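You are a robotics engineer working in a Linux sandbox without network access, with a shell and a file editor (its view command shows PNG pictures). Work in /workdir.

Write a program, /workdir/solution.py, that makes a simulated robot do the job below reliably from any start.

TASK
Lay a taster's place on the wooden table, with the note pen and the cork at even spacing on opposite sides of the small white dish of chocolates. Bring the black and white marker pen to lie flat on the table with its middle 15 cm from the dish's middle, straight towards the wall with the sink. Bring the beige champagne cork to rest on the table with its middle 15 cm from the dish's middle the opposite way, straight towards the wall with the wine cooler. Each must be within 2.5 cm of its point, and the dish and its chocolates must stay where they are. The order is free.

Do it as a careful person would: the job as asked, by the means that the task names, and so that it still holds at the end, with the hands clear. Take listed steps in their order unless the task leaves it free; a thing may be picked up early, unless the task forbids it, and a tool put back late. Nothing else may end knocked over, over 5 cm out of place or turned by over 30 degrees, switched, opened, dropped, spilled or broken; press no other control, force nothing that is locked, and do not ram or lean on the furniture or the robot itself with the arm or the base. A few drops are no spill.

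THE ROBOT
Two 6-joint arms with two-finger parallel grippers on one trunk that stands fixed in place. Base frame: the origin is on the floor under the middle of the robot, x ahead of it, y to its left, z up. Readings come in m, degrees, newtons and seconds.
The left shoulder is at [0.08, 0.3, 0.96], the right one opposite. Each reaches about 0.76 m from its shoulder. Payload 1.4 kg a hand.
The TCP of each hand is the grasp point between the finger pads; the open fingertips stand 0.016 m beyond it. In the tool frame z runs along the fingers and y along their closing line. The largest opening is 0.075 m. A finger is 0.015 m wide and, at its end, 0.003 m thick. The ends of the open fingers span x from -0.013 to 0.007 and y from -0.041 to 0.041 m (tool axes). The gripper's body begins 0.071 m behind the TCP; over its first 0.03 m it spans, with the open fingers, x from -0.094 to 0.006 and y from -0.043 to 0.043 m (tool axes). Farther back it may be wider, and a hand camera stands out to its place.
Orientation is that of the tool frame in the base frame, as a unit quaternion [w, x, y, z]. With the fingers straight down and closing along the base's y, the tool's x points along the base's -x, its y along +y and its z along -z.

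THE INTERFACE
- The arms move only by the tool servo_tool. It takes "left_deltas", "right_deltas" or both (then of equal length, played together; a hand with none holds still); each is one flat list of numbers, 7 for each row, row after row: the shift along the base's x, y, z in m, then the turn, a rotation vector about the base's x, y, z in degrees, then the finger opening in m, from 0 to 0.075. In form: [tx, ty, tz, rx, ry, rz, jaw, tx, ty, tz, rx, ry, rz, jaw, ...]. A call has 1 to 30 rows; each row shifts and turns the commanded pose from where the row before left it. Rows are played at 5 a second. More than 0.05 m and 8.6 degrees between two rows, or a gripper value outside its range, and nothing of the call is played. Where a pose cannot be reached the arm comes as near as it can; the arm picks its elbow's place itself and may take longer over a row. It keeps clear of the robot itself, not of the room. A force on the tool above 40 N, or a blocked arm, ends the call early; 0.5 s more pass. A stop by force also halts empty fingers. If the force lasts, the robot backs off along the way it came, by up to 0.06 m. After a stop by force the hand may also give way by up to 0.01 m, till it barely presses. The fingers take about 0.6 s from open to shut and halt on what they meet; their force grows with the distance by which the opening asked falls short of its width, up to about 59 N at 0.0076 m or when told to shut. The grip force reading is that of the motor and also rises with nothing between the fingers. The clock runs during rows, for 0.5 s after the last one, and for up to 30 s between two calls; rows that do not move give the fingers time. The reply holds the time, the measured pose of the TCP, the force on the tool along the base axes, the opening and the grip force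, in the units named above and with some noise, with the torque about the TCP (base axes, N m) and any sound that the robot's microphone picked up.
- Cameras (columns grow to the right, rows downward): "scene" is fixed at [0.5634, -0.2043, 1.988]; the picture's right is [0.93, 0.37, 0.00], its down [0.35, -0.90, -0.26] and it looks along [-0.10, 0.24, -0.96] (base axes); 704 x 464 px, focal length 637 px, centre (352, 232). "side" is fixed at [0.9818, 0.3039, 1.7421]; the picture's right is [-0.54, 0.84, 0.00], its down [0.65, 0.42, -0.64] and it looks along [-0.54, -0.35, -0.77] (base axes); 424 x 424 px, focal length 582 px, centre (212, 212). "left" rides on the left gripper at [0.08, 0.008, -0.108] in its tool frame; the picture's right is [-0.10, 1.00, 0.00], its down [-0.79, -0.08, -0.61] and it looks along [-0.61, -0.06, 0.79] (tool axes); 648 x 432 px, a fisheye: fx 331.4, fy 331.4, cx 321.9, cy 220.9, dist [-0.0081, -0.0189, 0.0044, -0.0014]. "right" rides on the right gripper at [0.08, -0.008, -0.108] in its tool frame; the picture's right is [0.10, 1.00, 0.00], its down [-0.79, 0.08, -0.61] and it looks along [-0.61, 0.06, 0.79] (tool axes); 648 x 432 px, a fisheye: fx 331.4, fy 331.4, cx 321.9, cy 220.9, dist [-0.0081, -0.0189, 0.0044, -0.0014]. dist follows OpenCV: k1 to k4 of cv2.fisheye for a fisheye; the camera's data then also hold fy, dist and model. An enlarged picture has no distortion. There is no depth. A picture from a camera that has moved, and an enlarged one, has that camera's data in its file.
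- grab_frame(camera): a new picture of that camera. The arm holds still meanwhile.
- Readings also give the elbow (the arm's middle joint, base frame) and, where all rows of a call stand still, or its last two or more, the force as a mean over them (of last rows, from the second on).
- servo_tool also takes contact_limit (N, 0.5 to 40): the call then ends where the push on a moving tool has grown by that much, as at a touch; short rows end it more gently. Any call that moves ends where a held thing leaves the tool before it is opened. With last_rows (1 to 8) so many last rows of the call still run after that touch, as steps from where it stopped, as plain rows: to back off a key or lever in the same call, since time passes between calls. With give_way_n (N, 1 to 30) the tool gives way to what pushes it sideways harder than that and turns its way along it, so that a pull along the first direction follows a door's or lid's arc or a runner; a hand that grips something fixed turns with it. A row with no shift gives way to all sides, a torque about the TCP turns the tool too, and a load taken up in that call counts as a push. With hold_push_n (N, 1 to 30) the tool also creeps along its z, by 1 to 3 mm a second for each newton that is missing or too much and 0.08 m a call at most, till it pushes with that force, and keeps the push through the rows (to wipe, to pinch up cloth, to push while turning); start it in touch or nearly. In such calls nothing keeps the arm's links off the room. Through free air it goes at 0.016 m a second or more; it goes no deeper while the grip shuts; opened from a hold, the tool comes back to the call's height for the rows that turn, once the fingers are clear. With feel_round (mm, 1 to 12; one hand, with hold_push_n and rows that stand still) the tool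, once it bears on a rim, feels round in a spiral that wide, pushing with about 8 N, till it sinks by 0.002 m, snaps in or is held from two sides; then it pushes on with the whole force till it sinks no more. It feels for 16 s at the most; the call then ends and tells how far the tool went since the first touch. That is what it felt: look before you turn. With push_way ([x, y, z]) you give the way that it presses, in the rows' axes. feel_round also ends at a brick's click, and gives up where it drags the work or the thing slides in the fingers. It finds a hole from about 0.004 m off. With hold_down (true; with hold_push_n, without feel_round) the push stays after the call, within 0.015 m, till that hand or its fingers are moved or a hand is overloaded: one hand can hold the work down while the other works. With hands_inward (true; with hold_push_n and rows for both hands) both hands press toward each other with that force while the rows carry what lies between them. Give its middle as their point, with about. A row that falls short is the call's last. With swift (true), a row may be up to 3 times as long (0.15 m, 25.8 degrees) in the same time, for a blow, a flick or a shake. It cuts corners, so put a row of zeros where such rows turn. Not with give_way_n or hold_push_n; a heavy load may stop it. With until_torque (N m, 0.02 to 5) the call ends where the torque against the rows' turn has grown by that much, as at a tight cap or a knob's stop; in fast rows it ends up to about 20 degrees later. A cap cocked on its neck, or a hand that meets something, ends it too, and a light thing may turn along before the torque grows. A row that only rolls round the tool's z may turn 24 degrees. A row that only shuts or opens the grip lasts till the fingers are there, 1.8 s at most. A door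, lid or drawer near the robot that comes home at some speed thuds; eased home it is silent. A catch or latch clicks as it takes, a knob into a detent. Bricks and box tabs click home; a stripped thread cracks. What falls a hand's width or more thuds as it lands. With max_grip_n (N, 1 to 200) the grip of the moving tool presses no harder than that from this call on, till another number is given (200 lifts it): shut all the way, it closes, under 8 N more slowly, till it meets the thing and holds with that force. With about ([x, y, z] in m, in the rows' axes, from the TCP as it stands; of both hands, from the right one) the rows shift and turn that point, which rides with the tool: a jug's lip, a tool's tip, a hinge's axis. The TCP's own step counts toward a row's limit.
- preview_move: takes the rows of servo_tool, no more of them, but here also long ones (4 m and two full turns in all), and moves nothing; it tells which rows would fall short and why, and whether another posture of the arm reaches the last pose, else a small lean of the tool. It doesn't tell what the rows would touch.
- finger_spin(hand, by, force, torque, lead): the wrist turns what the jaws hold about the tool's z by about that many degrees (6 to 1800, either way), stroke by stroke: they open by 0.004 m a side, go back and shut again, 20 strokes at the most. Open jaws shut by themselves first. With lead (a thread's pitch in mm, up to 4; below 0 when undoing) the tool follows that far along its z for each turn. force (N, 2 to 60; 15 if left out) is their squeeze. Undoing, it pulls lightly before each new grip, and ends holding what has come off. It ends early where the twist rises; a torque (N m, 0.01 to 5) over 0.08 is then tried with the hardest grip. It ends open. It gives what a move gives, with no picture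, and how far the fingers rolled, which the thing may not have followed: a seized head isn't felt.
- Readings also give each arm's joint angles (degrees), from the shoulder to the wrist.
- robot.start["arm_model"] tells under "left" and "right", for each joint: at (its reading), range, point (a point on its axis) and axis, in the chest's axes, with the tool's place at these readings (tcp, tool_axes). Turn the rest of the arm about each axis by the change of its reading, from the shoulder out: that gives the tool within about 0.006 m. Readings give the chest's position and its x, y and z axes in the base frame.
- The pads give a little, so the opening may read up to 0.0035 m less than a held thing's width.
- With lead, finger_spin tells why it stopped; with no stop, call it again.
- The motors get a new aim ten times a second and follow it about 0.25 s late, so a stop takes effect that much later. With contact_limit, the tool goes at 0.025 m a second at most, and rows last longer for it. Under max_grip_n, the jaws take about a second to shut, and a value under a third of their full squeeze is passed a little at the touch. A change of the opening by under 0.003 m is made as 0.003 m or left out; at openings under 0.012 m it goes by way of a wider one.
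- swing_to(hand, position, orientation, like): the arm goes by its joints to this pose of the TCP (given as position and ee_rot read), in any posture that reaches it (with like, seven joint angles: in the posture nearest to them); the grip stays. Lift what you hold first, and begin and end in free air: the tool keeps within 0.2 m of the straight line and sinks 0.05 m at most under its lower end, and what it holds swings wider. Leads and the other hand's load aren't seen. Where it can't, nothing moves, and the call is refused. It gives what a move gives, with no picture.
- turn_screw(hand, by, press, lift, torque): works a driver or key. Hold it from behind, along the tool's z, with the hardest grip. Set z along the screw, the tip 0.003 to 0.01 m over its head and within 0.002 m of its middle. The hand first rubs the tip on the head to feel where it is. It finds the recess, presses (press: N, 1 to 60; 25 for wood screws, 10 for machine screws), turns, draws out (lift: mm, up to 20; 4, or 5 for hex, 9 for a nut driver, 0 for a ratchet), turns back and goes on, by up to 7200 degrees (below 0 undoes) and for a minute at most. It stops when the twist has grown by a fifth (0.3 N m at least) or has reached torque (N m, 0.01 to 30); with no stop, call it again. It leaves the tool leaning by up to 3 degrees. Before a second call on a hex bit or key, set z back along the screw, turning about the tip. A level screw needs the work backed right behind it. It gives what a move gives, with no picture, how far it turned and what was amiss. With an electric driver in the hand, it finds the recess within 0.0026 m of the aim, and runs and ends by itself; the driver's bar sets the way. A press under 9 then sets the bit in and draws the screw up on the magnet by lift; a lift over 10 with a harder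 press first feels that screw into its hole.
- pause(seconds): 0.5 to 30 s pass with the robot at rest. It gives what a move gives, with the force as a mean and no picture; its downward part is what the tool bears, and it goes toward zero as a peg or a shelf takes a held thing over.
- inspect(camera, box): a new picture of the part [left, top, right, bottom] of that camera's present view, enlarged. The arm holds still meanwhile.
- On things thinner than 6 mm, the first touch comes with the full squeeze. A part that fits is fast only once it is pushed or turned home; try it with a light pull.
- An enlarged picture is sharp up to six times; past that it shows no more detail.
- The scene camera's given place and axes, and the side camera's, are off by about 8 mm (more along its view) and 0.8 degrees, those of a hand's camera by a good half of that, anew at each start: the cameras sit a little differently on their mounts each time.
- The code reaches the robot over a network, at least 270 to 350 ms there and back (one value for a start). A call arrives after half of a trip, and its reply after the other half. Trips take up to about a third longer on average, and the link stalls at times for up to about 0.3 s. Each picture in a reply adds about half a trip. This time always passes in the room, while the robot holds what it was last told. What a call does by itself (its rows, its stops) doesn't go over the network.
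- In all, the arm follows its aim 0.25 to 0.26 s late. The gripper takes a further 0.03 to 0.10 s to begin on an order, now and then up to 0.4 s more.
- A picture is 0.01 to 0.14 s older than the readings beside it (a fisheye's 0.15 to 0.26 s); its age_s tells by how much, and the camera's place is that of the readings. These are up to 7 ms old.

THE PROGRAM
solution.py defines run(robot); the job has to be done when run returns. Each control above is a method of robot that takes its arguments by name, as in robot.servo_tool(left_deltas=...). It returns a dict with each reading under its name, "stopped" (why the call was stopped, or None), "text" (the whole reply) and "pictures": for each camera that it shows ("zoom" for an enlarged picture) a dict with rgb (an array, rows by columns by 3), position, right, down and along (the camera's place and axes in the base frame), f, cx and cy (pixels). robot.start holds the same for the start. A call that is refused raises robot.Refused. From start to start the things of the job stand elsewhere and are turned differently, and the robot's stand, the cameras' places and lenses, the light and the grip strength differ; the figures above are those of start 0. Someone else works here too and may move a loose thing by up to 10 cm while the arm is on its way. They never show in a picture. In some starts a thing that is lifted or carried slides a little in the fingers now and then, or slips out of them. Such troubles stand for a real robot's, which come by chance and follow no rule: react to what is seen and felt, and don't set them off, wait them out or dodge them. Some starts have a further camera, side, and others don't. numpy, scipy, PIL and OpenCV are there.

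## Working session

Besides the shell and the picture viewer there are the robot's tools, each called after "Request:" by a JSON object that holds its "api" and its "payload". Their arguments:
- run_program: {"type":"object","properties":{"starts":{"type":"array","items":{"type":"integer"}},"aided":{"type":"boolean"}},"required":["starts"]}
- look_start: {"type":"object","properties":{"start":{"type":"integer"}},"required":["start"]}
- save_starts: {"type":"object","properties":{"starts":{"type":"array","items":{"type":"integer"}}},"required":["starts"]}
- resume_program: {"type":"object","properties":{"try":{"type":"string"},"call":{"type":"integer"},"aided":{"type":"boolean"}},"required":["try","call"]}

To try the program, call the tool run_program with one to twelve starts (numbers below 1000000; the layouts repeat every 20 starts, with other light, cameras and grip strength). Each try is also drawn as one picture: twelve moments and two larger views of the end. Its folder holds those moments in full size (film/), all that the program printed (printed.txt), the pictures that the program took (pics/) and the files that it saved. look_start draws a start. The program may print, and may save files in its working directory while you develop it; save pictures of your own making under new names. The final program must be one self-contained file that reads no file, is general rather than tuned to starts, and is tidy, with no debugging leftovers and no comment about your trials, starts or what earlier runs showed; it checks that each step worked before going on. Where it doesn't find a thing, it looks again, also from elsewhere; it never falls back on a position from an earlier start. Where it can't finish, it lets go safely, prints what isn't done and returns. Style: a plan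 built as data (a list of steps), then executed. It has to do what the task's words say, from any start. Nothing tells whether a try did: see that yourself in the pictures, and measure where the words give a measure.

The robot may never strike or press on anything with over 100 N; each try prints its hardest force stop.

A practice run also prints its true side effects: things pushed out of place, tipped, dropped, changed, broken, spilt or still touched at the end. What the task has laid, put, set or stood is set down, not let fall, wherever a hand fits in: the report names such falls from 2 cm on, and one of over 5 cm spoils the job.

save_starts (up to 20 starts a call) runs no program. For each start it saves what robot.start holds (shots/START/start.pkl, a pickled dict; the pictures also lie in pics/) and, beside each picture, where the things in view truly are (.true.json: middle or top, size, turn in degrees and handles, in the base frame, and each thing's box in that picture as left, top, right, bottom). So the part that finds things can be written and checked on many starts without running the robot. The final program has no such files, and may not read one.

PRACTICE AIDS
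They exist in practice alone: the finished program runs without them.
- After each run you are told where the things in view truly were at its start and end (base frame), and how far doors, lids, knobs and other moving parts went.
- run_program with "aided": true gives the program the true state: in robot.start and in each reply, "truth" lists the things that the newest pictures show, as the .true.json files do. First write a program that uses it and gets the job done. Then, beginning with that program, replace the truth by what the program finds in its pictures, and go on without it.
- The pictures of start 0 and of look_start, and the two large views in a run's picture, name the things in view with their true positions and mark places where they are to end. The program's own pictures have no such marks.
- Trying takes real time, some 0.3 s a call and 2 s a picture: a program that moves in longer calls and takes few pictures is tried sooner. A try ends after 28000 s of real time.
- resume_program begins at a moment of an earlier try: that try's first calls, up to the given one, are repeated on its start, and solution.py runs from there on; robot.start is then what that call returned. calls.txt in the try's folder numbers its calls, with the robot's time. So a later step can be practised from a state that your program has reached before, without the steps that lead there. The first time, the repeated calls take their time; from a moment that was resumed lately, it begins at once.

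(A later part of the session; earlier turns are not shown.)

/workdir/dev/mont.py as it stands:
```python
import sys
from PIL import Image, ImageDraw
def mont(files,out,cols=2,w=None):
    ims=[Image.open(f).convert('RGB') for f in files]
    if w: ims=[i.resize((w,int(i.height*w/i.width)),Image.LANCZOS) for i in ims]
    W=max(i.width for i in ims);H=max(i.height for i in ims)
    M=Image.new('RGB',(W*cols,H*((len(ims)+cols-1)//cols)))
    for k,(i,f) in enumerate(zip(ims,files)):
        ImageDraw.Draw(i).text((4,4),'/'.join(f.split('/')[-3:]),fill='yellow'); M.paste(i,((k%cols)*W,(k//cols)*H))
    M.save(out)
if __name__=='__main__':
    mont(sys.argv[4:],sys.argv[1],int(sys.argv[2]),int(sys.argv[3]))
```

View /tmp/a.png

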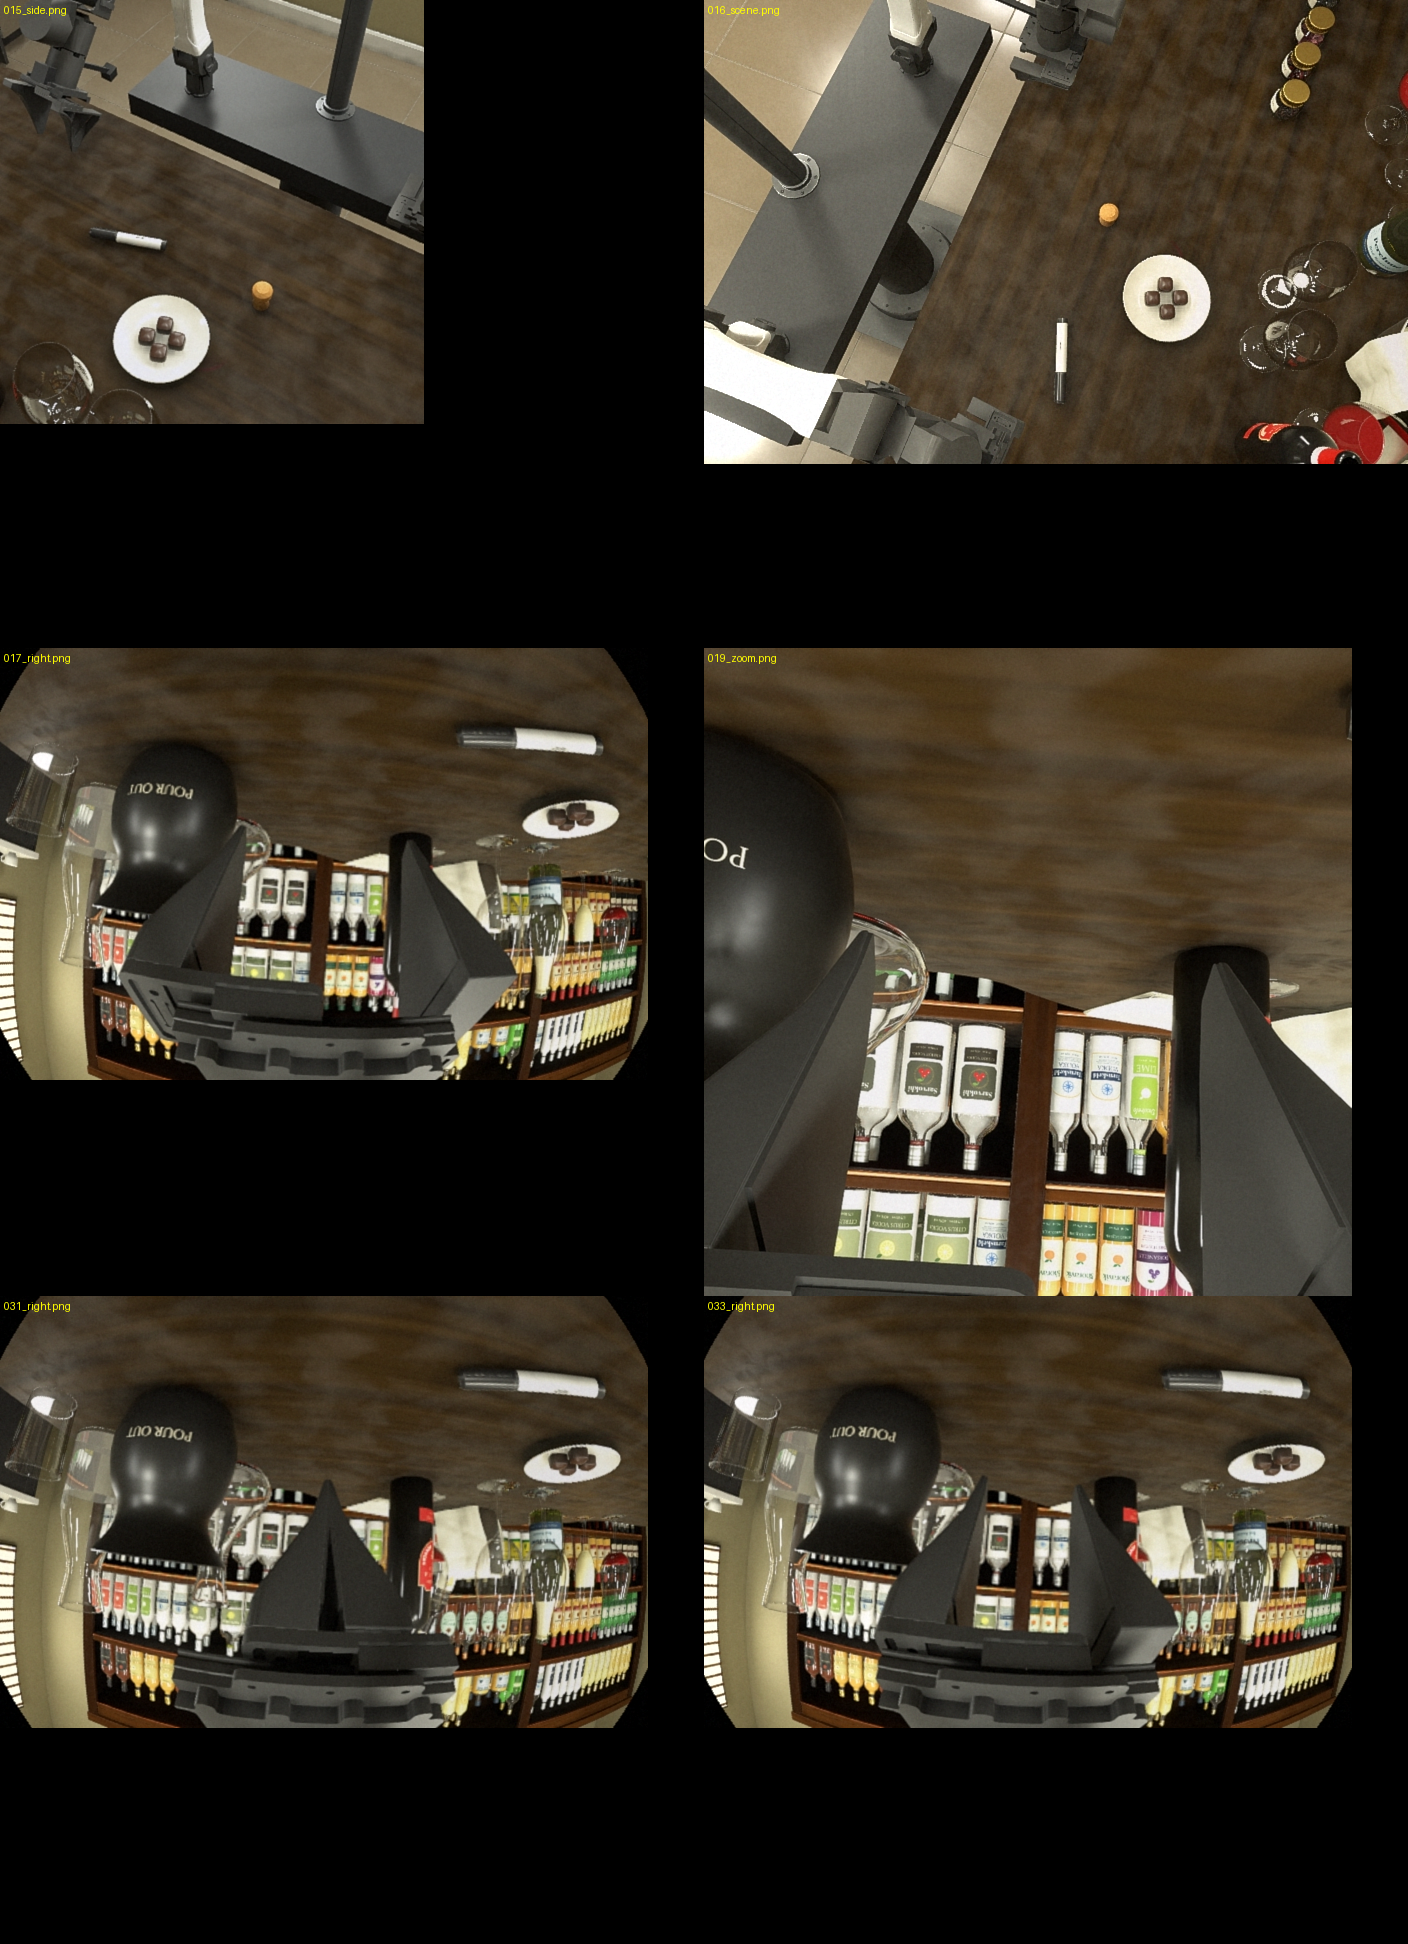

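```bash
cd /workdir; cat > solution.py <<'EOF'
import numpy as np, pickle
from scipy.spatial.transform import Rotation as Rot

def quatR(q): return Rot.from_quat([q[1],q[2],q[3],q[0]])
def toolR(az, tilt):
    down = Rot.from_matrix(np.diag([-1.,1,-1]))
    return Rot.from_euler('z',az,degrees=True)*Rot.from_euler('y',-tilt,degrees=True)*down
class Arm:
    def __init__(s,robot,h): s.robot=robot; s.h=h; s.r=robot.start; s.jaw=0.075
    @property
    def p(s): return np.array(s.r[s.h+'_position'])
    @property
    def R(s): return quatR(s.r[s.h+'_ee_rot'])
    def go(s,P,Q=None,step=0.03,tag='',**kw):
        rv=np.zeros(3) if Q is None else (Q*s.R.inv()).as_rotvec(degrees=True); d=np.array(P)-s.p
        n=int(max(1,np.ceil(np.linalg.norm(d)/step),np.ceil(np.linalg.norm(rv)/7)))
        s.r=s.robot.servo_tool(**{s.h+'_deltas':[float(v) for v in list(d/n)+list(rv/n)+[s.jaw]]*n},**kw)
        s.log(tag+' to %s'%np.round(P,4))
    def rel(s,d,n=1,tag='',**kw):
        s.r=s.robot.servo_tool(**{s.h+'_deltas':[float(v) for v in list(np.array(d)/n)+[0,0,0,s.jaw]]*n},**kw); s.log(tag+' by %s'%(d,))
    def log(s,tag):
        r=s.r;h=s.h; z=s.R.as_matrix()[:,2]
        print(r['t'],h,tag,'->',r[h+'_position'],'tilt %.1f'%np.degrees(np.arccos(-z[2])),'F',r[h+'_wrist_force'],'T',r[h+'_torque'],'w',r[h+'_gripper_width'],r[h+'_grasp_force'],r['stopped'],[k for k in r if 'sound' in k or 'hear' in k])
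def pix(c,P):
    d=np.array(P)-c['position']; return np.array([c['cx']+c['f']*d@c['right']/(d@c['along']),c['cy']+c['f']*d@c['down']/(d@c['along'])])
def run(robot):
    T={o['name']:o for o in robot.start['truth']}
    def zoom(cam,P,half):
        c=robot.start['pictures'][cam]; u=pix(c,P); 
        try: robot.inspect(camera=cam,box=[int(u[0]-half),int(u[1]-half),int(u[0]+half),int(u[1]+half)])
        except robot.Refused as e: print('refused',e)
    for n in ['marker pen','champagne cork','small dish']: zoom('scene',T[n]['centre'],60)
    L=Arm(robot,'left'); Rr=Arm(robot,'right')
    c=np.array(T['champagne cork']['centre']); Q=toolR(-20,50); z=Q.as_matrix()[:,2]
    G=c+[0,0,0.014]
    L.go(G-0.06*z+[0,0,0.05],Q); L.go(G-0.06*z+[0,0,0.05],Q); robot.grab_frame(camera='left')
    L.go(G-0.05*z,Q); robot.grab_frame(camera='left')
    L.go(G,Q,0.015); L.go(G,Q); robot.grab_frame(camera='left'); robot.inspect(camera='left',box=[220,120,420,320]); zoom('side',G,90); zoom('scene',G,110)
    L.jaw=0; L.rel([0,0,0],6,max_grip_n=25); robot.grab_frame(camera='left'); zoom('side',G,50)
    L.rel([0,0,0.035],3); robot.grab_frame(camera='left')
    L.go([0.66,0.172,0.99],toolR(-12,50)); robot.grab_frame(camera='left'); robot.grab_frame(camera='scene')
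    L.rel([0,0,-0.05],10,contact_limit=4); print(L.r['text'][:300])
    for i in range(3): L.rel([0,0,-0.003])
    L.jaw=0.055; L.rel([0,0,0],3); robot.grab_frame(camera='left')
    L.go(L.p-0.07*L.R.as_matrix()[:,2]); L.go([0.3,0.3,1.04],toolR(0,20))
    Rr.go([0.58,-0.3,1.02],toolR(0,65)); Rr.go([0.58,-0.3,1.0],toolR(0,65))
    zoom('side',Rr.p+[-0.06,0,0],70)
    for i in range(18): 
        Rr.rel([0,0,-0.003])
        if Rr.r['right_wrist_force'][2]>14: break
    robot.grab_frame(camera='right')
    Rr.rel([0,0,0.06],3); Rr.go([0.58,-0.3,0.96],toolR(0,40))
    Rr.rel([0,0,-0.04],8,contact_limit=4); print(Rr.r['text'][:300])
    for i in range(4): Rr.rel([0,0,-0.003])
    robot.grab_frame(camera='right')
    Rr.rel([0,0,0.06],3)
EOF
```

```text
(no output)
```

Request:
{"api": "run_program", "payload": {"starts": [0], "aided": true}}

```text
start 0: the program ran to its end; ended at 66 s after 61 calls; force stops 0; side effects: champagne cork was let fall 4 cm into its place; picture: runs/003_start0/film.png
truly, at the start (base frame, m): marker pen middle [0.538, -0.137, 0.929], turned -70.0 degrees; tasting table top [0.643, 0.05, 0.92], turned -90.0 degrees; champagne cork middle [0.525, 0.117, 0.944], turned -3.0 degrees; small dish middle [0.664, 0.022, 0.93], turned -90.0 degrees; left table drawer middle [0.515, 0.382, 0.799], slid to 0.0 (shut 0.0, open 0.34); right table drawer middle [0.514, -0.278, 0.799], slid to 0.0 (shut 0.0, open 0.34); tumbler middle [0.62, -0.63, 0.966], turned -90.0 degrees; spittoon middle [0.67, -0.46, 1.003], turned -100.0 degrees; dark chocolate middle [0.655, 0.043, 0.933], turned 109.0 degrees
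truly, at the end (base frame, m): marker pen middle [0.538, -0.137, 0.929], turned -70.0 degrees; tasting table top [0.643, 0.05, 0.92], turned -90.0 degrees; champagne cork middle [0.662, 0.173, 0.944], turned 10.0 degrees; small dish middle [0.664, 0.022, 0.93], turned -90.0 degrees; spittoon middle [0.67, -0.46, 1.003], turned -100.0 degrees; dark chocolate middle [0.673, 0.001, 0.933], turned -66.0 degrees; dark chocolate middle [0.643, 0.013, 0.933], turned -157.0 degrees; red wine bottle middle [0.875, -0.147, 1.086], turned -152.0 degrees; tumbler middle [0.62, -0.63, 0.966], turned -90.0 degrees; wine decanter middle [0.885, -0.465, 1.034], turned -90.0 degrees; dark chocolate middle [0.685, 0.031, 0.933], turned 23.0 degrees; dark chocolate middle [0.655, 0.043, 0.933], turned 109.0 degrees; carafe middle [0.75, -0.625, 1.045], turned -90.0 degrees; white wine glass middle [0.84, 0.004, 1.026], turned -90.0 degrees; red wine glass middle [0.96, -0.092, 1.028], turned -90.0 degrees
truly, parts that move: left table drawer slides from 0 (shut) to 340 (open) mm: 0 at the start, 0 to 0 on the way, 0 at the end; right table drawer slides from 0 (shut) to 340 (open) mm: 0 at the start, 0 to 0 on the way, 0 at the end
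0.5812, -0.3006, 0.9688] tilt 65.3 F [-2.5, 0.0, 1.7] T [-0.03, 0.1, -0.03] w 0.075 0.0 None []
48.6 right  by [0, 0, -0.003] -> [0.5811, -0.2994, 0.9661] tilt 65.3 F [0.3, 0.7, 1.7] T [0.0, 0.11, 0.05] w 0.075 0.1 None []
49.6 right  by [0, 0, -0.003] -> [0.5813, -0.3, 0.9627] tilt 65.3 F [3.0, -0.1, 1.6] T [-0.02, 0.09, 0.03] w 0.075 0.2 None []
50.6 right  by [0, 0, -0.003] -> [0.581, -0.2996, 0.9597] tilt 65.3 F [-3.0, 0.1, 2.8] T [0.0, 0.12, 0.02] w 0.075 0.1 None []
51.6 right  by [0, 0, -0.003] -> [0.5816, -0.2994, 0.9586] tilt 65.3 F [-0.3, -1.0, 3.9] T [0.01, 0.62, 0.16] w 0.075 0.0 None []
52.6 right  by [0, 0, -0.003] -> [0.5817, -0.2995, 0.9586] tilt 65.5 F [0.5, -0.6, 6.0] T [0.04, 1.18, 0.16] w 0.075 0.0 None []
53.6 right  by [0, 0, -0.003] -> [0.5817, -0.2998, 0.9586] tilt 65.5 F [0.4, -0.5, 8.5] T [0.04, 1.65, 0.17] w 0.075 0.0 None []
54.6 right  by [0, 0, -0.003] -> [0.5818, -0.2998, 0.9586] tilt 65.5 F [0.4, 0.4, 10.3] T [0.04, 1.89, 0.12] w 0.075 0.1 None []
56.4 right  by [0, 0, 0.06] -> [0.5805, -0.2993, 0.995] tilt 64.4 F [3.3, -0.7, -1.8] T [-0.03, -0.14, 0.06] w 0.075 0.1 None []
58.2 right  to [ 0.58 -0.3   0.96] -> [0.5793, -0.2999, 0.9686] tilt 41.0 F [-10.3, -0.9, -3.0] T [0.02, -0.06, 0.07] w 0.075 0.0 None []
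59.6 right  by [0, 0, -0.04] -> [0.5799, -0.3007, 0.9668] tilt 41.0 F [-1.5, -0.3, -1.3] T [0.0, -0.01, 0.04] w 0.075 0.2 stopped in row 3 (right hand): the force on the tool changed by as much as was asked; the commanded pose now lies on the row's line, as far along as the tool got []
t: 59.6
left_position: [0.3013, 0.3009, 1.0433]
left_ee_rot: [0.179, -0.001, 0.984, -0.001]
left_wrist_force: [0.2, 0.1, 0.3]
left_torque: [0.01, -0.01, 0.03]
left_gripper_width: 0.0554
left_grasp_force: 0.0
left_joint angles: [-0.3, -14.2, 0.0, 102.4, 71.2, 89.8, -0.2]
left_elbow: [0.015, 0.3, 1.21
60.6 right  by [0, 0, -0.003] -> [0.5794, -0.3002, 0.9677] tilt 40.7 F [-0.6, -0.1, -0.3] T [0.03, 0.06, -0.02] w 0.075 0.0 None []
61.6 right  by [0, 0, -0.003] -> [0.5803, -0.3001, 0.9677] tilt 40.9 F [1.2, 0.4, 3.0] T [-0.01, 0.12, 0.0] w 0.075 0.2 None []
62.6 right  by [0, 0, -0.003] -> [0.5805, -0.3002, 0.9659] tilt 41.0 F [-0.3, -0.1, 1.6] T [-0.02, 0.11, 0.04] w 0.075 0.1 None []
63.6 right  by [0, 0, -0.003] -> [0.5802, -0.2996, 0.9633] tilt 41.0 F [-1.8, -1.5, 1.1] T [-0.01, 0.06, 0.02] w 0.075 0.1 None []
65.4 right  by [0, 0, 0.06] -> [0.5796, -0.3002, 1.0188] tilt 40.9 F [-7.4, -0.3, -3.8] T [0.0, -0.07, 0.01] w 0.075 0.1 None []
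```

```bash
cd /workdir; grep -E '^[0-9]' runs/003_start0/printed.txt | cut -c1-260 | head -36; cd runs/003_start0/pics; ls *.png | tr '\n' ' '; python3 /workdir/dev/mont.py /tmp/a.png 3 520 $(ls *zoom.png) ;  python3 /workdir/dev/mont.py /tmp/b.png 3 520 $(ls *left.png *right.png *scene.png| grep -v 000_)
```

```text
3.8 left  to [0.4818 0.1327 1.0466] -> [0.4807, 0.1338, 1.0524] tilt 50.3 F [-2.0, 1.5, 0.4] T [-0.05, 0.13, -0.03] w 0.075 0.0 None []
4.8 left  to [0.4818 0.1327 1.0466] -> [0.4818, 0.1339, 1.0457] tilt 50.0 F [0.3, 1.0, 2.0] T [0.02, 0.1, 0.05] w 0.075 0.0 None []
6.4 left  to [0.489  0.1301 0.9901] -> [0.4905, 0.1289, 0.9933] tilt 50.4 F [-0.2, 0.2, 2.6] T [0.04, 0.13, 0.04] w 0.075 0.0 None []
8.4 left  to [0.525 0.117 0.958] -> [0.5225, 0.1177, 0.9517] tilt 49.5 F [-8.4, 2.9, -1.5] T [0.04, -0.05, 0.07] w 0.075 0.2 None []
9.4 left  to [0.525 0.117 0.958] -> [0.5255, 0.1164, 0.9583] tilt 50.0 F [-0.6, 0.2, 0.8] T [0.03, 0.01, 0.04] w 0.075 0.0 None []
15.6 left  by [0, 0, 0] -> [0.5256, 0.1156, 0.9588] tilt 50.1 F [-1.1, 0.5, 0.5] T [0.06, 0.08, -0.03] w 0.0283 21.6 None []
17.9 left  by [0, 0, 0.035] -> [0.526, 0.1156, 0.98] tilt 48.9 F [0.4, -0.1, -4.0] T [-0.01, -0.08, 0.0] w 0.0283 21.9 None []
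20.2 left  to [0.66  0.172 0.99 ] -> [0.6593, 0.171, 1.006] tilt 51.6 F [-14.7, 2.6, -5.8] T [0.04, -0.11, 0.06] w 0.0283 21.3 None []
22.4 left  by [0, 0, -0.05] -> [0.6586, 0.1709, 1.0089] tilt 51.4 F [1.9, -1.1, 0.4] T [-0.09, -0.05, 0.01] w 0.0283 21.9 stopped in row 2 (left hand): the force on the tool changed by as much as was asked; the commanded pose now lies on the row's line, as far
23.4 left  by [0, 0, -0.003] -> [0.659, 0.1711, 1.0075] tilt 51.4 F [6.3, -1.6, 3.3] T [0.0, 0.1, 0.02] w 0.0283 22.1 None []
24.4 left  by [0, 0, -0.003] -> [0.6599, 0.1712, 1.0069] tilt 51.6 F [1.3, -0.4, 3.3] T [0.01, 0.07, 0.01] w 0.0283 21.5 None []
25.4 left  by [0, 0, -0.003] -> [0.6596, 0.1711, 0.9992] tilt 51.1 F [3.1, -1.4, 2.0] T [0.04, 0.09, -0.01] w 0.0283 21.7 None []
27.0 left  by [0, 0, 0] -> [0.6596, 0.1712, 0.9992] tilt 51.1 F [-1.3, 0.3, -0.1] T [-0.01, 0.02, 0.06] w 0.0554 0.1 None []
28.9 left  to [0.6063 0.1825 1.0431] -> [0.608, 0.1827, 1.0374] tilt 50.6 F [7.3, -1.3, 2.6] T [0.0, 0.06, 0.01] w 0.0554 0.1 None []
31.9 left  to [0.3  0.3  1.04] -> [0.302, 0.301, 1.0438] tilt 20.7 F [2.3, -1.4, 3.2] T [0.01, -0.03, 0.04] w 0.0554 0.1 None []
35.3 right  to [ 0.58 -0.3   1.02] -> [0.5793, -0.3009, 1.0243] tilt 65.1 F [-2.0, 0.3, 0.3] T [-0.03, 0.11, 0.05] w 0.075 0.0 None []
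36.3 right  to [ 0.58 -0.3   1.  ] -> [0.5811, -0.3006, 1.0006] tilt 65.1 F [0.4, -0.8, 2.8] T [-0.04, 0.14, 0.08] w 0.075 0.0 None []
37.5 right  by [0, 0, -0.003] -> [0.5802, -0.3003, 0.9976] tilt 65.3 F [1.1, -1.9, 1.8] T [0.02, 0.08, 0.05] w 0.075 0.0 None []
38.5 right  by [0, 0, -0.003] -> [0.5807, -0.2995, 0.996] tilt 65.3 F [0.6, -1.7, 2.2] T [-0.01, 0.1, 0.06] w 0.075 0.1 None []
39.5 right  by [0, 0, -0.003] -> [0.5805, -0.2996, 0.9929] tilt 65.3 F [0.4, -1.0, 1.8] T [-0.01, 0.07, 0.06] w 0.075 0.1 None []
40.5 right  by [0, 0, -0.003] -> [0.5805, -0.2996, 0.9902] tilt 65.3 F [0.2, -1.2, 2.1] T [-0.03, 0.07, 0.06] w 0.075 0.1 None []
41.5 right  by [0, 0, -0.003] -> [0.5802, -0.2996, 0.9875] tilt 65.3 F [0.7, -0.8, 1.3] T [-0.01, 0.05, 0.06] w 0.075 0.0 None []
42.6 right  by [0, 0, -0.003] -> [0.5811, -0.2995, 0.9837] tilt 65.3 F [0.0, -0.3, 2.1] T [-0.03, 0.11, 0.03] w 0.075 0.0 None []
43.6 right  by [0, 0, -0.003] -> [0.581, -0.2998, 0.9809] tilt 65.3 F [-0.2, -0.5, 2.5] T [0.0, 0.08, 0.05] w 0.075 0.1 None []
44.6 right  by [0, 0, -0.003] -> [0.581, -0.2997, 0.9781] tilt 65.3 F [0.1, 0.0, 2.7] T [0.0, 0.04, 0.03] w 0.075 0.0 None []
45.6 right  by [0, 0, -0.003] -> [0.5809, -0.2995, 0.9752] tilt 65.3 F [1.1, -0.8, 2.4] T [0.01, 0.09, 0.01] w 0.075 0.0 None []
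46.6 right  by [0, 0, -0.003] -> [0.5808, -0.2995, 0.9723] tilt 65.3 F [0.7, -0.8, 2.5] T [-0.02, 0.06, 0.0] w 0.075 0.0 None []
47.6 right  by [0, 0, -0.003] -> [0.5812, -0.3006, 0.9688] tilt 65.3 F [-2.5, 0.0, 1.7] T [-0.03, 0.1, -0.03] w 0.075 0.0 None []
48.6 right  by [0, 0, -0.003] -> [0.5811, -0.2994, 0.9661] tilt 65.3 F [0.3, 0.7, 1.7] T [0.0, 0.11, 0.05] w 0.075 0.1 None []
49.6 right  by [0, 0, -0.003] -> [0.5813, -0.3, 0.9627] tilt 65.3 F [3.0, -0.1, 1.6] T [-0.02, 0.09, 0.03] w 0.075 0.2 None []
50.6 right  by [0, 0, -0.003] -> [0.581, -0.2996, 0.9597] tilt 65.3 F [-3.0, 0.1, 2.8] T [0.0, 0.12, 0.02] w 0.075 0.1 None []
51.6 right  by [0, 0, -0.003] -> [0.5816, -0.2994, 0.9586] tilt 65.3 F [-0.3, -1.0, 3.9] T [0.01, 0.62, 0.16] w 0.075 0.0 None []
52.6 right  by [0, 0, -0.003] -> [0.5817, -0.2995, 0.9586] tilt 65.5 F [0.5, -0.6, 6.0] T [0.04, 1.18, 0.16] w 0.075 0.0 None []
53.6 right  by [0, 0, -0.003] -> [0.5817, -0.2998, 0.9586] tilt 65.5 F [0.4, -0.5, 8.5] T [0.04, 1.65, 0.17] w 0.075 0.0 None []
54.6 right  by [0, 0, -0.003] -> [0.5818, -0.2998, 0.9586] tilt 65.5 F [0.4, 0.4, 10.3] T [0.04, 1.89, 0.12] w 0.075 0.1 None []
56.4 right  by [0, 0, 0.06] -> [0.5805, -0.2993, 0.995] tilt 64.4 F [3.3, -0.7, -1.8] T [-0.03, -0.14, 0.06] w 0.075 0.1 None []
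000_left.png 000_right.png 000_scene.png 000_side.png 001_zoom.png 002_zoom.png 003_zoom.png 006_left.png 009_left.png 012_left.png 013_zoom.png 015_zoom.png 016_zoom.png 019_left.png 020_zoom.png 022_left.png 024_left.png 025_scene.png 032_left.png 059_right.png 069_right.png 
```

View /tmp/a.png

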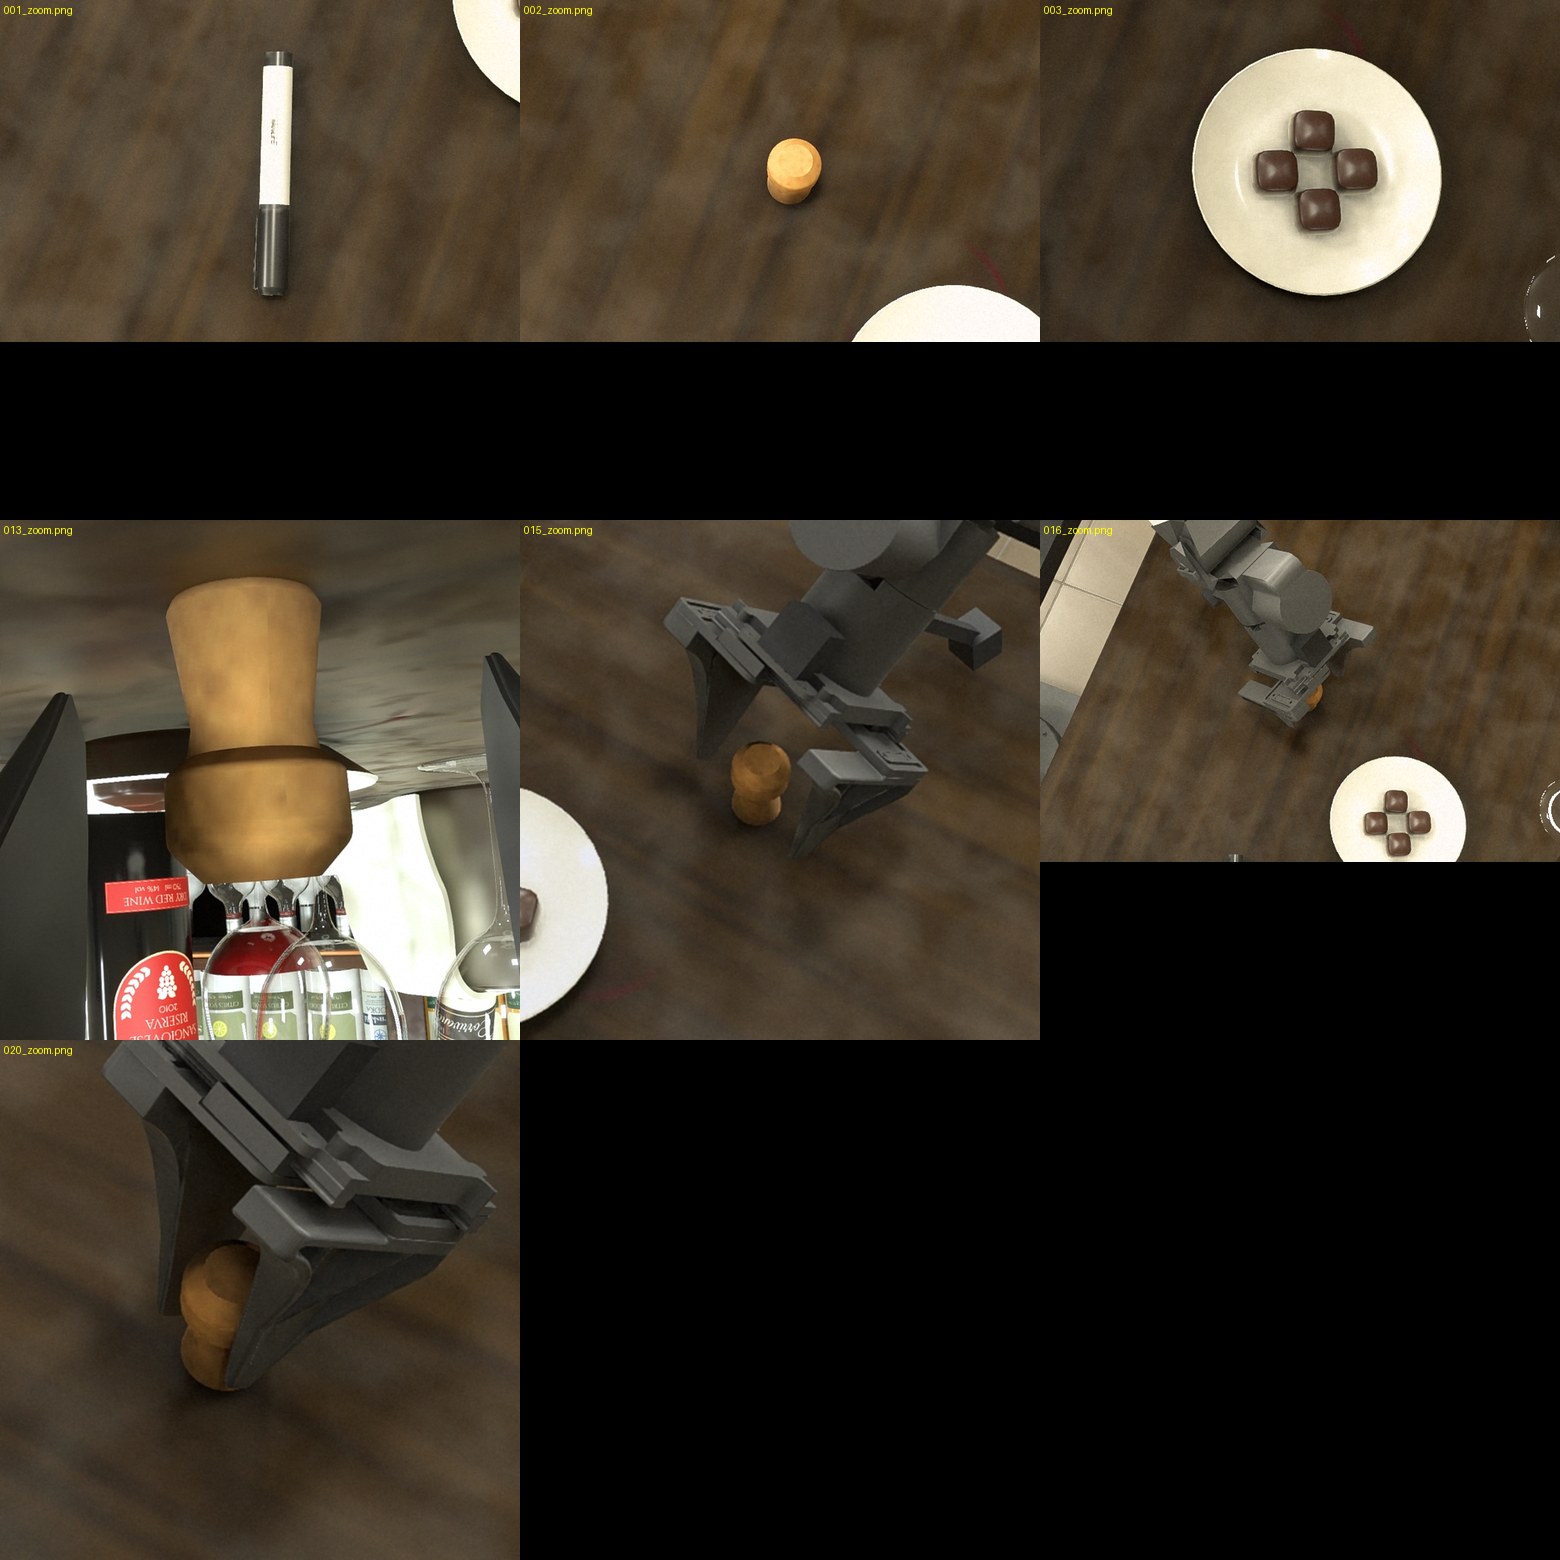

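View /tmp/b.png

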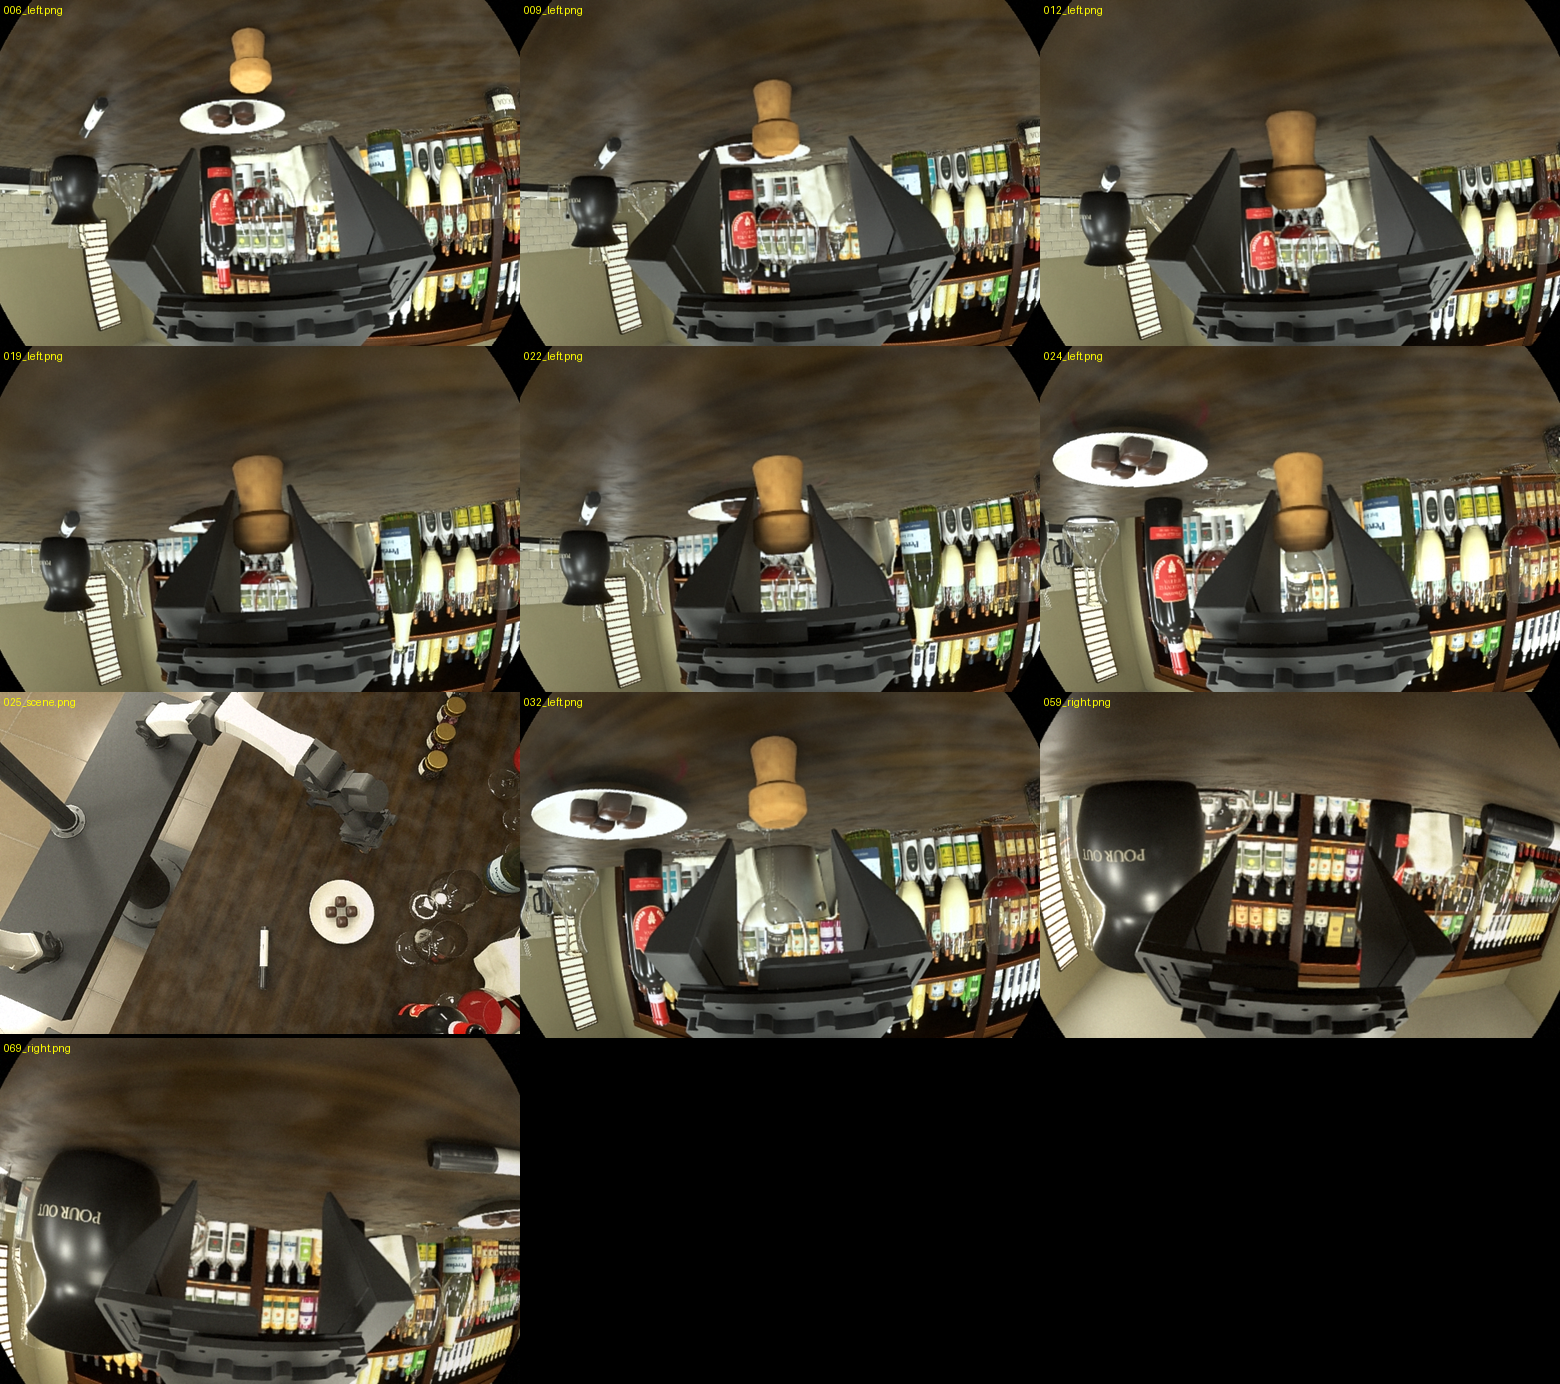

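Request:
{"api": "save_starts", "payload": {"starts": [20,21,22,23,24,25,26,27,28,29,30,31,32,33,34,35,36,37,38,39]}}

```text
shots/20: start.pkl, pics/000_scene.true.json, pics/000_right.true.json, pics/000_left.true.json, pics/000_side.true.json
shots/21: start.pkl, pics/000_scene.true.json, pics/000_right.true.json, pics/000_left.true.json, pics/000_side.true.json
shots/22: start.pkl, pics/000_scene.true.json, pics/000_right.true.json, pics/000_left.true.json, pics/000_side.true.json
shots/23: start.pkl, pics/000_scene.true.json, pics/000_right.true.json, pics/000_left.true.json, pics/000_side.true.json
shots/24: start.pkl, pics/000_scene.true.json, pics/000_right.true.json, pics/000_left.true.json, pics/000_side.true.json
shots/25: start.pkl, pics/000_scene.true.json, pics/000_right.true.json, pics/000_left.true.json, pics/000_side.true.json
shots/26: start.pkl, pics/000_scene.true.json, pics/000_right.true.json, pics/000_left.true.json, pics/000_side.true.json
shots/27: start.pkl, pics/000_scene.true.json, pics/000_right.true.json, pics/000_left.true.json, pics/000_side.true.json
shots/28: start.pkl, pics/000_scene.true.json, pics/000_right.true.json, pics/000_left.true.json, pics/000_side.true.json
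shots/29: start.pkl, pics/000_scene.true.json, pics/000_right.true.json, pics/000_left.true.json, pics/000_side.true.json
shots/30: start.pkl, pics/000_scene.true.json, pics/000_right.true.json, pics/000_left.true.json, pics/000_side.true.json
shots/31: start.pkl, pics/000_scene.true.json, pics/000_right.true.json, pics/000_left.true.json, pics/000_side.true.json
shots/32: start.pkl, pics/000_scene.true.json, pics/000_right.true.json, pics/000_left.true.json, pics/000_side.true.json
shots/33: start.pkl, pics/000_scene.true.json, pics/000_right.true.json, pics/000_left.true.json, pics/000_side.true.json
shots/34: start.pkl, pics/000_scene.true.json, pics/000_right.true.json, pics/000_left.true.json, pics/000_side.true.json
shots/35: start.pkl, pics/000_scene.true.json, pics/000_right.true.json, pics/000_left.true.json, pics/000_side.true.json
shots/36: start.pkl, pics/000_scene.true.json, pics/000_right.true.json, pics/000_left.true.json, pics/000_side.true.json
shots/37: start.pkl, pics/000_scene.true.json, pics/000_right.true.json, pics/000_left.true.json, pics/000_side.true.json
shots/38: start.pkl, pics/000_scene.true.json, pics/000_right.true.json, pics/000_left.true.json, pics/000_side.true.json
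shots/39: start.pkl, pics/000_scene.true.json, pics/000_right.true.json, pics/000_left.true.json, pics/000_side.true.json
```

Request:
{"api": "save_starts", "payload": {"starts": [40,41,42,43,44,45,46,47,48,49,50,51,52,53,54,55,56,57,58,59]}}

```text
shots/40: start.pkl, pics/000_scene.true.json, pics/000_right.true.json, pics/000_left.true.json, pics/000_side.true.json
shots/41: start.pkl, pics/000_scene.true.json, pics/000_right.true.json, pics/000_left.true.json, pics/000_side.true.json
shots/42: start.pkl, pics/000_scene.true.json, pics/000_right.true.json, pics/000_left.true.json, pics/000_side.true.json
shots/43: start.pkl, pics/000_scene.true.json, pics/000_right.true.json, pics/000_left.true.json, pics/000_side.true.json
shots/44: start.pkl, pics/000_scene.true.json, pics/000_right.true.json, pics/000_left.true.json, pics/000_side.true.json
shots/45: start.pkl, pics/000_scene.true.json, pics/000_right.true.json, pics/000_left.true.json, pics/000_side.true.json
shots/46: start.pkl, pics/000_scene.true.json, pics/000_right.true.json, pics/000_left.true.json, pics/000_side.true.json
shots/47: start.pkl, pics/000_scene.true.json, pics/000_right.true.json, pics/000_left.true.json, pics/000_side.true.json
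shots/48: start.pkl, pics/000_scene.true.json, pics/000_right.true.json, pics/000_left.true.json, pics/000_side.true.json
shots/49: start.pkl, pics/000_scene.true.json, pics/000_right.true.json, pics/000_left.true.json, pics/000_side.true.json
shots/50: start.pkl, pics/000_scene.true.json, pics/000_right.true.json, pics/000_left.true.json, pics/000_side.true.json
shots/51: start.pkl, pics/000_scene.true.json, pics/000_right.true.json, pics/000_left.true.json, pics/000_side.true.json
shots/52: start.pkl, pics/000_scene.true.json, pics/000_right.true.json, pics/000_left.true.json, pics/000_side.true.json
shots/53: start.pkl, pics/000_scene.true.json, pics/000_right.true.json, pics/000_left.true.json, pics/000_side.true.json
shots/54: start.pkl, pics/000_scene.true.json, pics/000_right.true.json, pics/000_left.true.json, pics/000_side.true.json
shots/55: start.pkl, pics/000_scene.true.json, pics/000_right.true.json, pics/000_left.true.json, pics/000_side.true.json
shots/56: start.pkl, pics/000_scene.true.json, pics/000_right.true.json, pics/000_left.true.json, pics/000_side.true.json
shots/57: start.pkl, pics/000_scene.true.json, pics/000_right.true.json, pics/000_left.true.json, pics/000_side.true.json
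shots/58: start.pkl, pics/000_scene.true.json, pics/000_right.true.json, pics/000_left.true.json, pics/000_side.true.json
shots/59: start.pkl, pics/000_scene.true.json, pics/000_right.true.json, pics/000_left.true.json, pics/000_side.true.json
```

Request:
{"api": "save_starts", "payload": {"starts": [60,61,62,63,64,65,66,67,68,69,70,71,72,73,74,75,76,77,78,79]}}

```text
shots/60: start.pkl, pics/000_scene.true.json, pics/000_right.true.json, pics/000_left.true.json, pics/000_side.true.json
shots/61: start.pkl, pics/000_scene.true.json, pics/000_right.true.json, pics/000_left.true.json, pics/000_side.true.json
shots/62: start.pkl, pics/000_scene.true.json, pics/000_right.true.json, pics/000_left.true.json, pics/000_side.true.json
shots/63: start.pkl, pics/000_scene.true.json, pics/000_right.true.json, pics/000_left.true.json, pics/000_side.true.json
shots/64: start.pkl, pics/000_scene.true.json, pics/000_right.true.json, pics/000_left.true.json, pics/000_side.true.json
shots/65: start.pkl, pics/000_scene.true.json, pics/000_right.true.json, pics/000_left.true.json, pics/000_side.true.json
shots/66: start.pkl, pics/000_scene.true.json, pics/000_right.true.json, pics/000_left.true.json, pics/000_side.true.json
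shots/67: start.pkl, pics/000_scene.true.json, pics/000_right.true.json, pics/000_left.true.json, pics/000_side.true.json
shots/68: start.pkl, pics/000_scene.true.json, pics/000_right.true.json, pics/000_left.true.json, pics/000_side.true.json
shots/69: start.pkl, pics/000_scene.true.json, pics/000_right.true.json, pics/000_left.true.json, pics/000_side.true.json
shots/70: start.pkl, pics/000_scene.true.json, pics/000_right.true.json, pics/000_left.true.json, pics/000_side.true.json
shots/71: start.pkl, pics/000_scene.true.json, pics/000_right.true.json, pics/000_left.true.json, pics/000_side.true.json
shots/72: start.pkl, pics/000_scene.true.json, pics/000_right.true.json, pics/000_left.true.json, pics/000_side.true.json
shots/73: start.pkl, pics/000_scene.true.json, pics/000_right.true.json, pics/000_left.true.json, pics/000_side.true.json
shots/74: start.pkl, pics/000_scene.true.json, pics/000_right.true.json, pics/000_left.true.json, pics/000_side.true.json
shots/75: start.pkl, pics/000_scene.true.json, pics/000_right.true.json, pics/000_left.true.json, pics/000_side.true.json
shots/76: start.pkl, pics/000_scene.true.json, pics/000_right.true.json, pics/000_left.true.json, pics/000_side.true.json
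shots/77: start.pkl, pics/000_scene.true.json, pics/000_right.true.json, pics/000_left.true.json, pics/000_side.true.json
shots/78: start.pkl, pics/000_scene.true.json, pics/000_right.true.json, pics/000_left.true.json, pics/000_side.true.json
shots/79: start.pkl, pics/000_scene.true.json, pics/000_right.true.json, pics/000_left.true.json, pics/000_side.true.json
```

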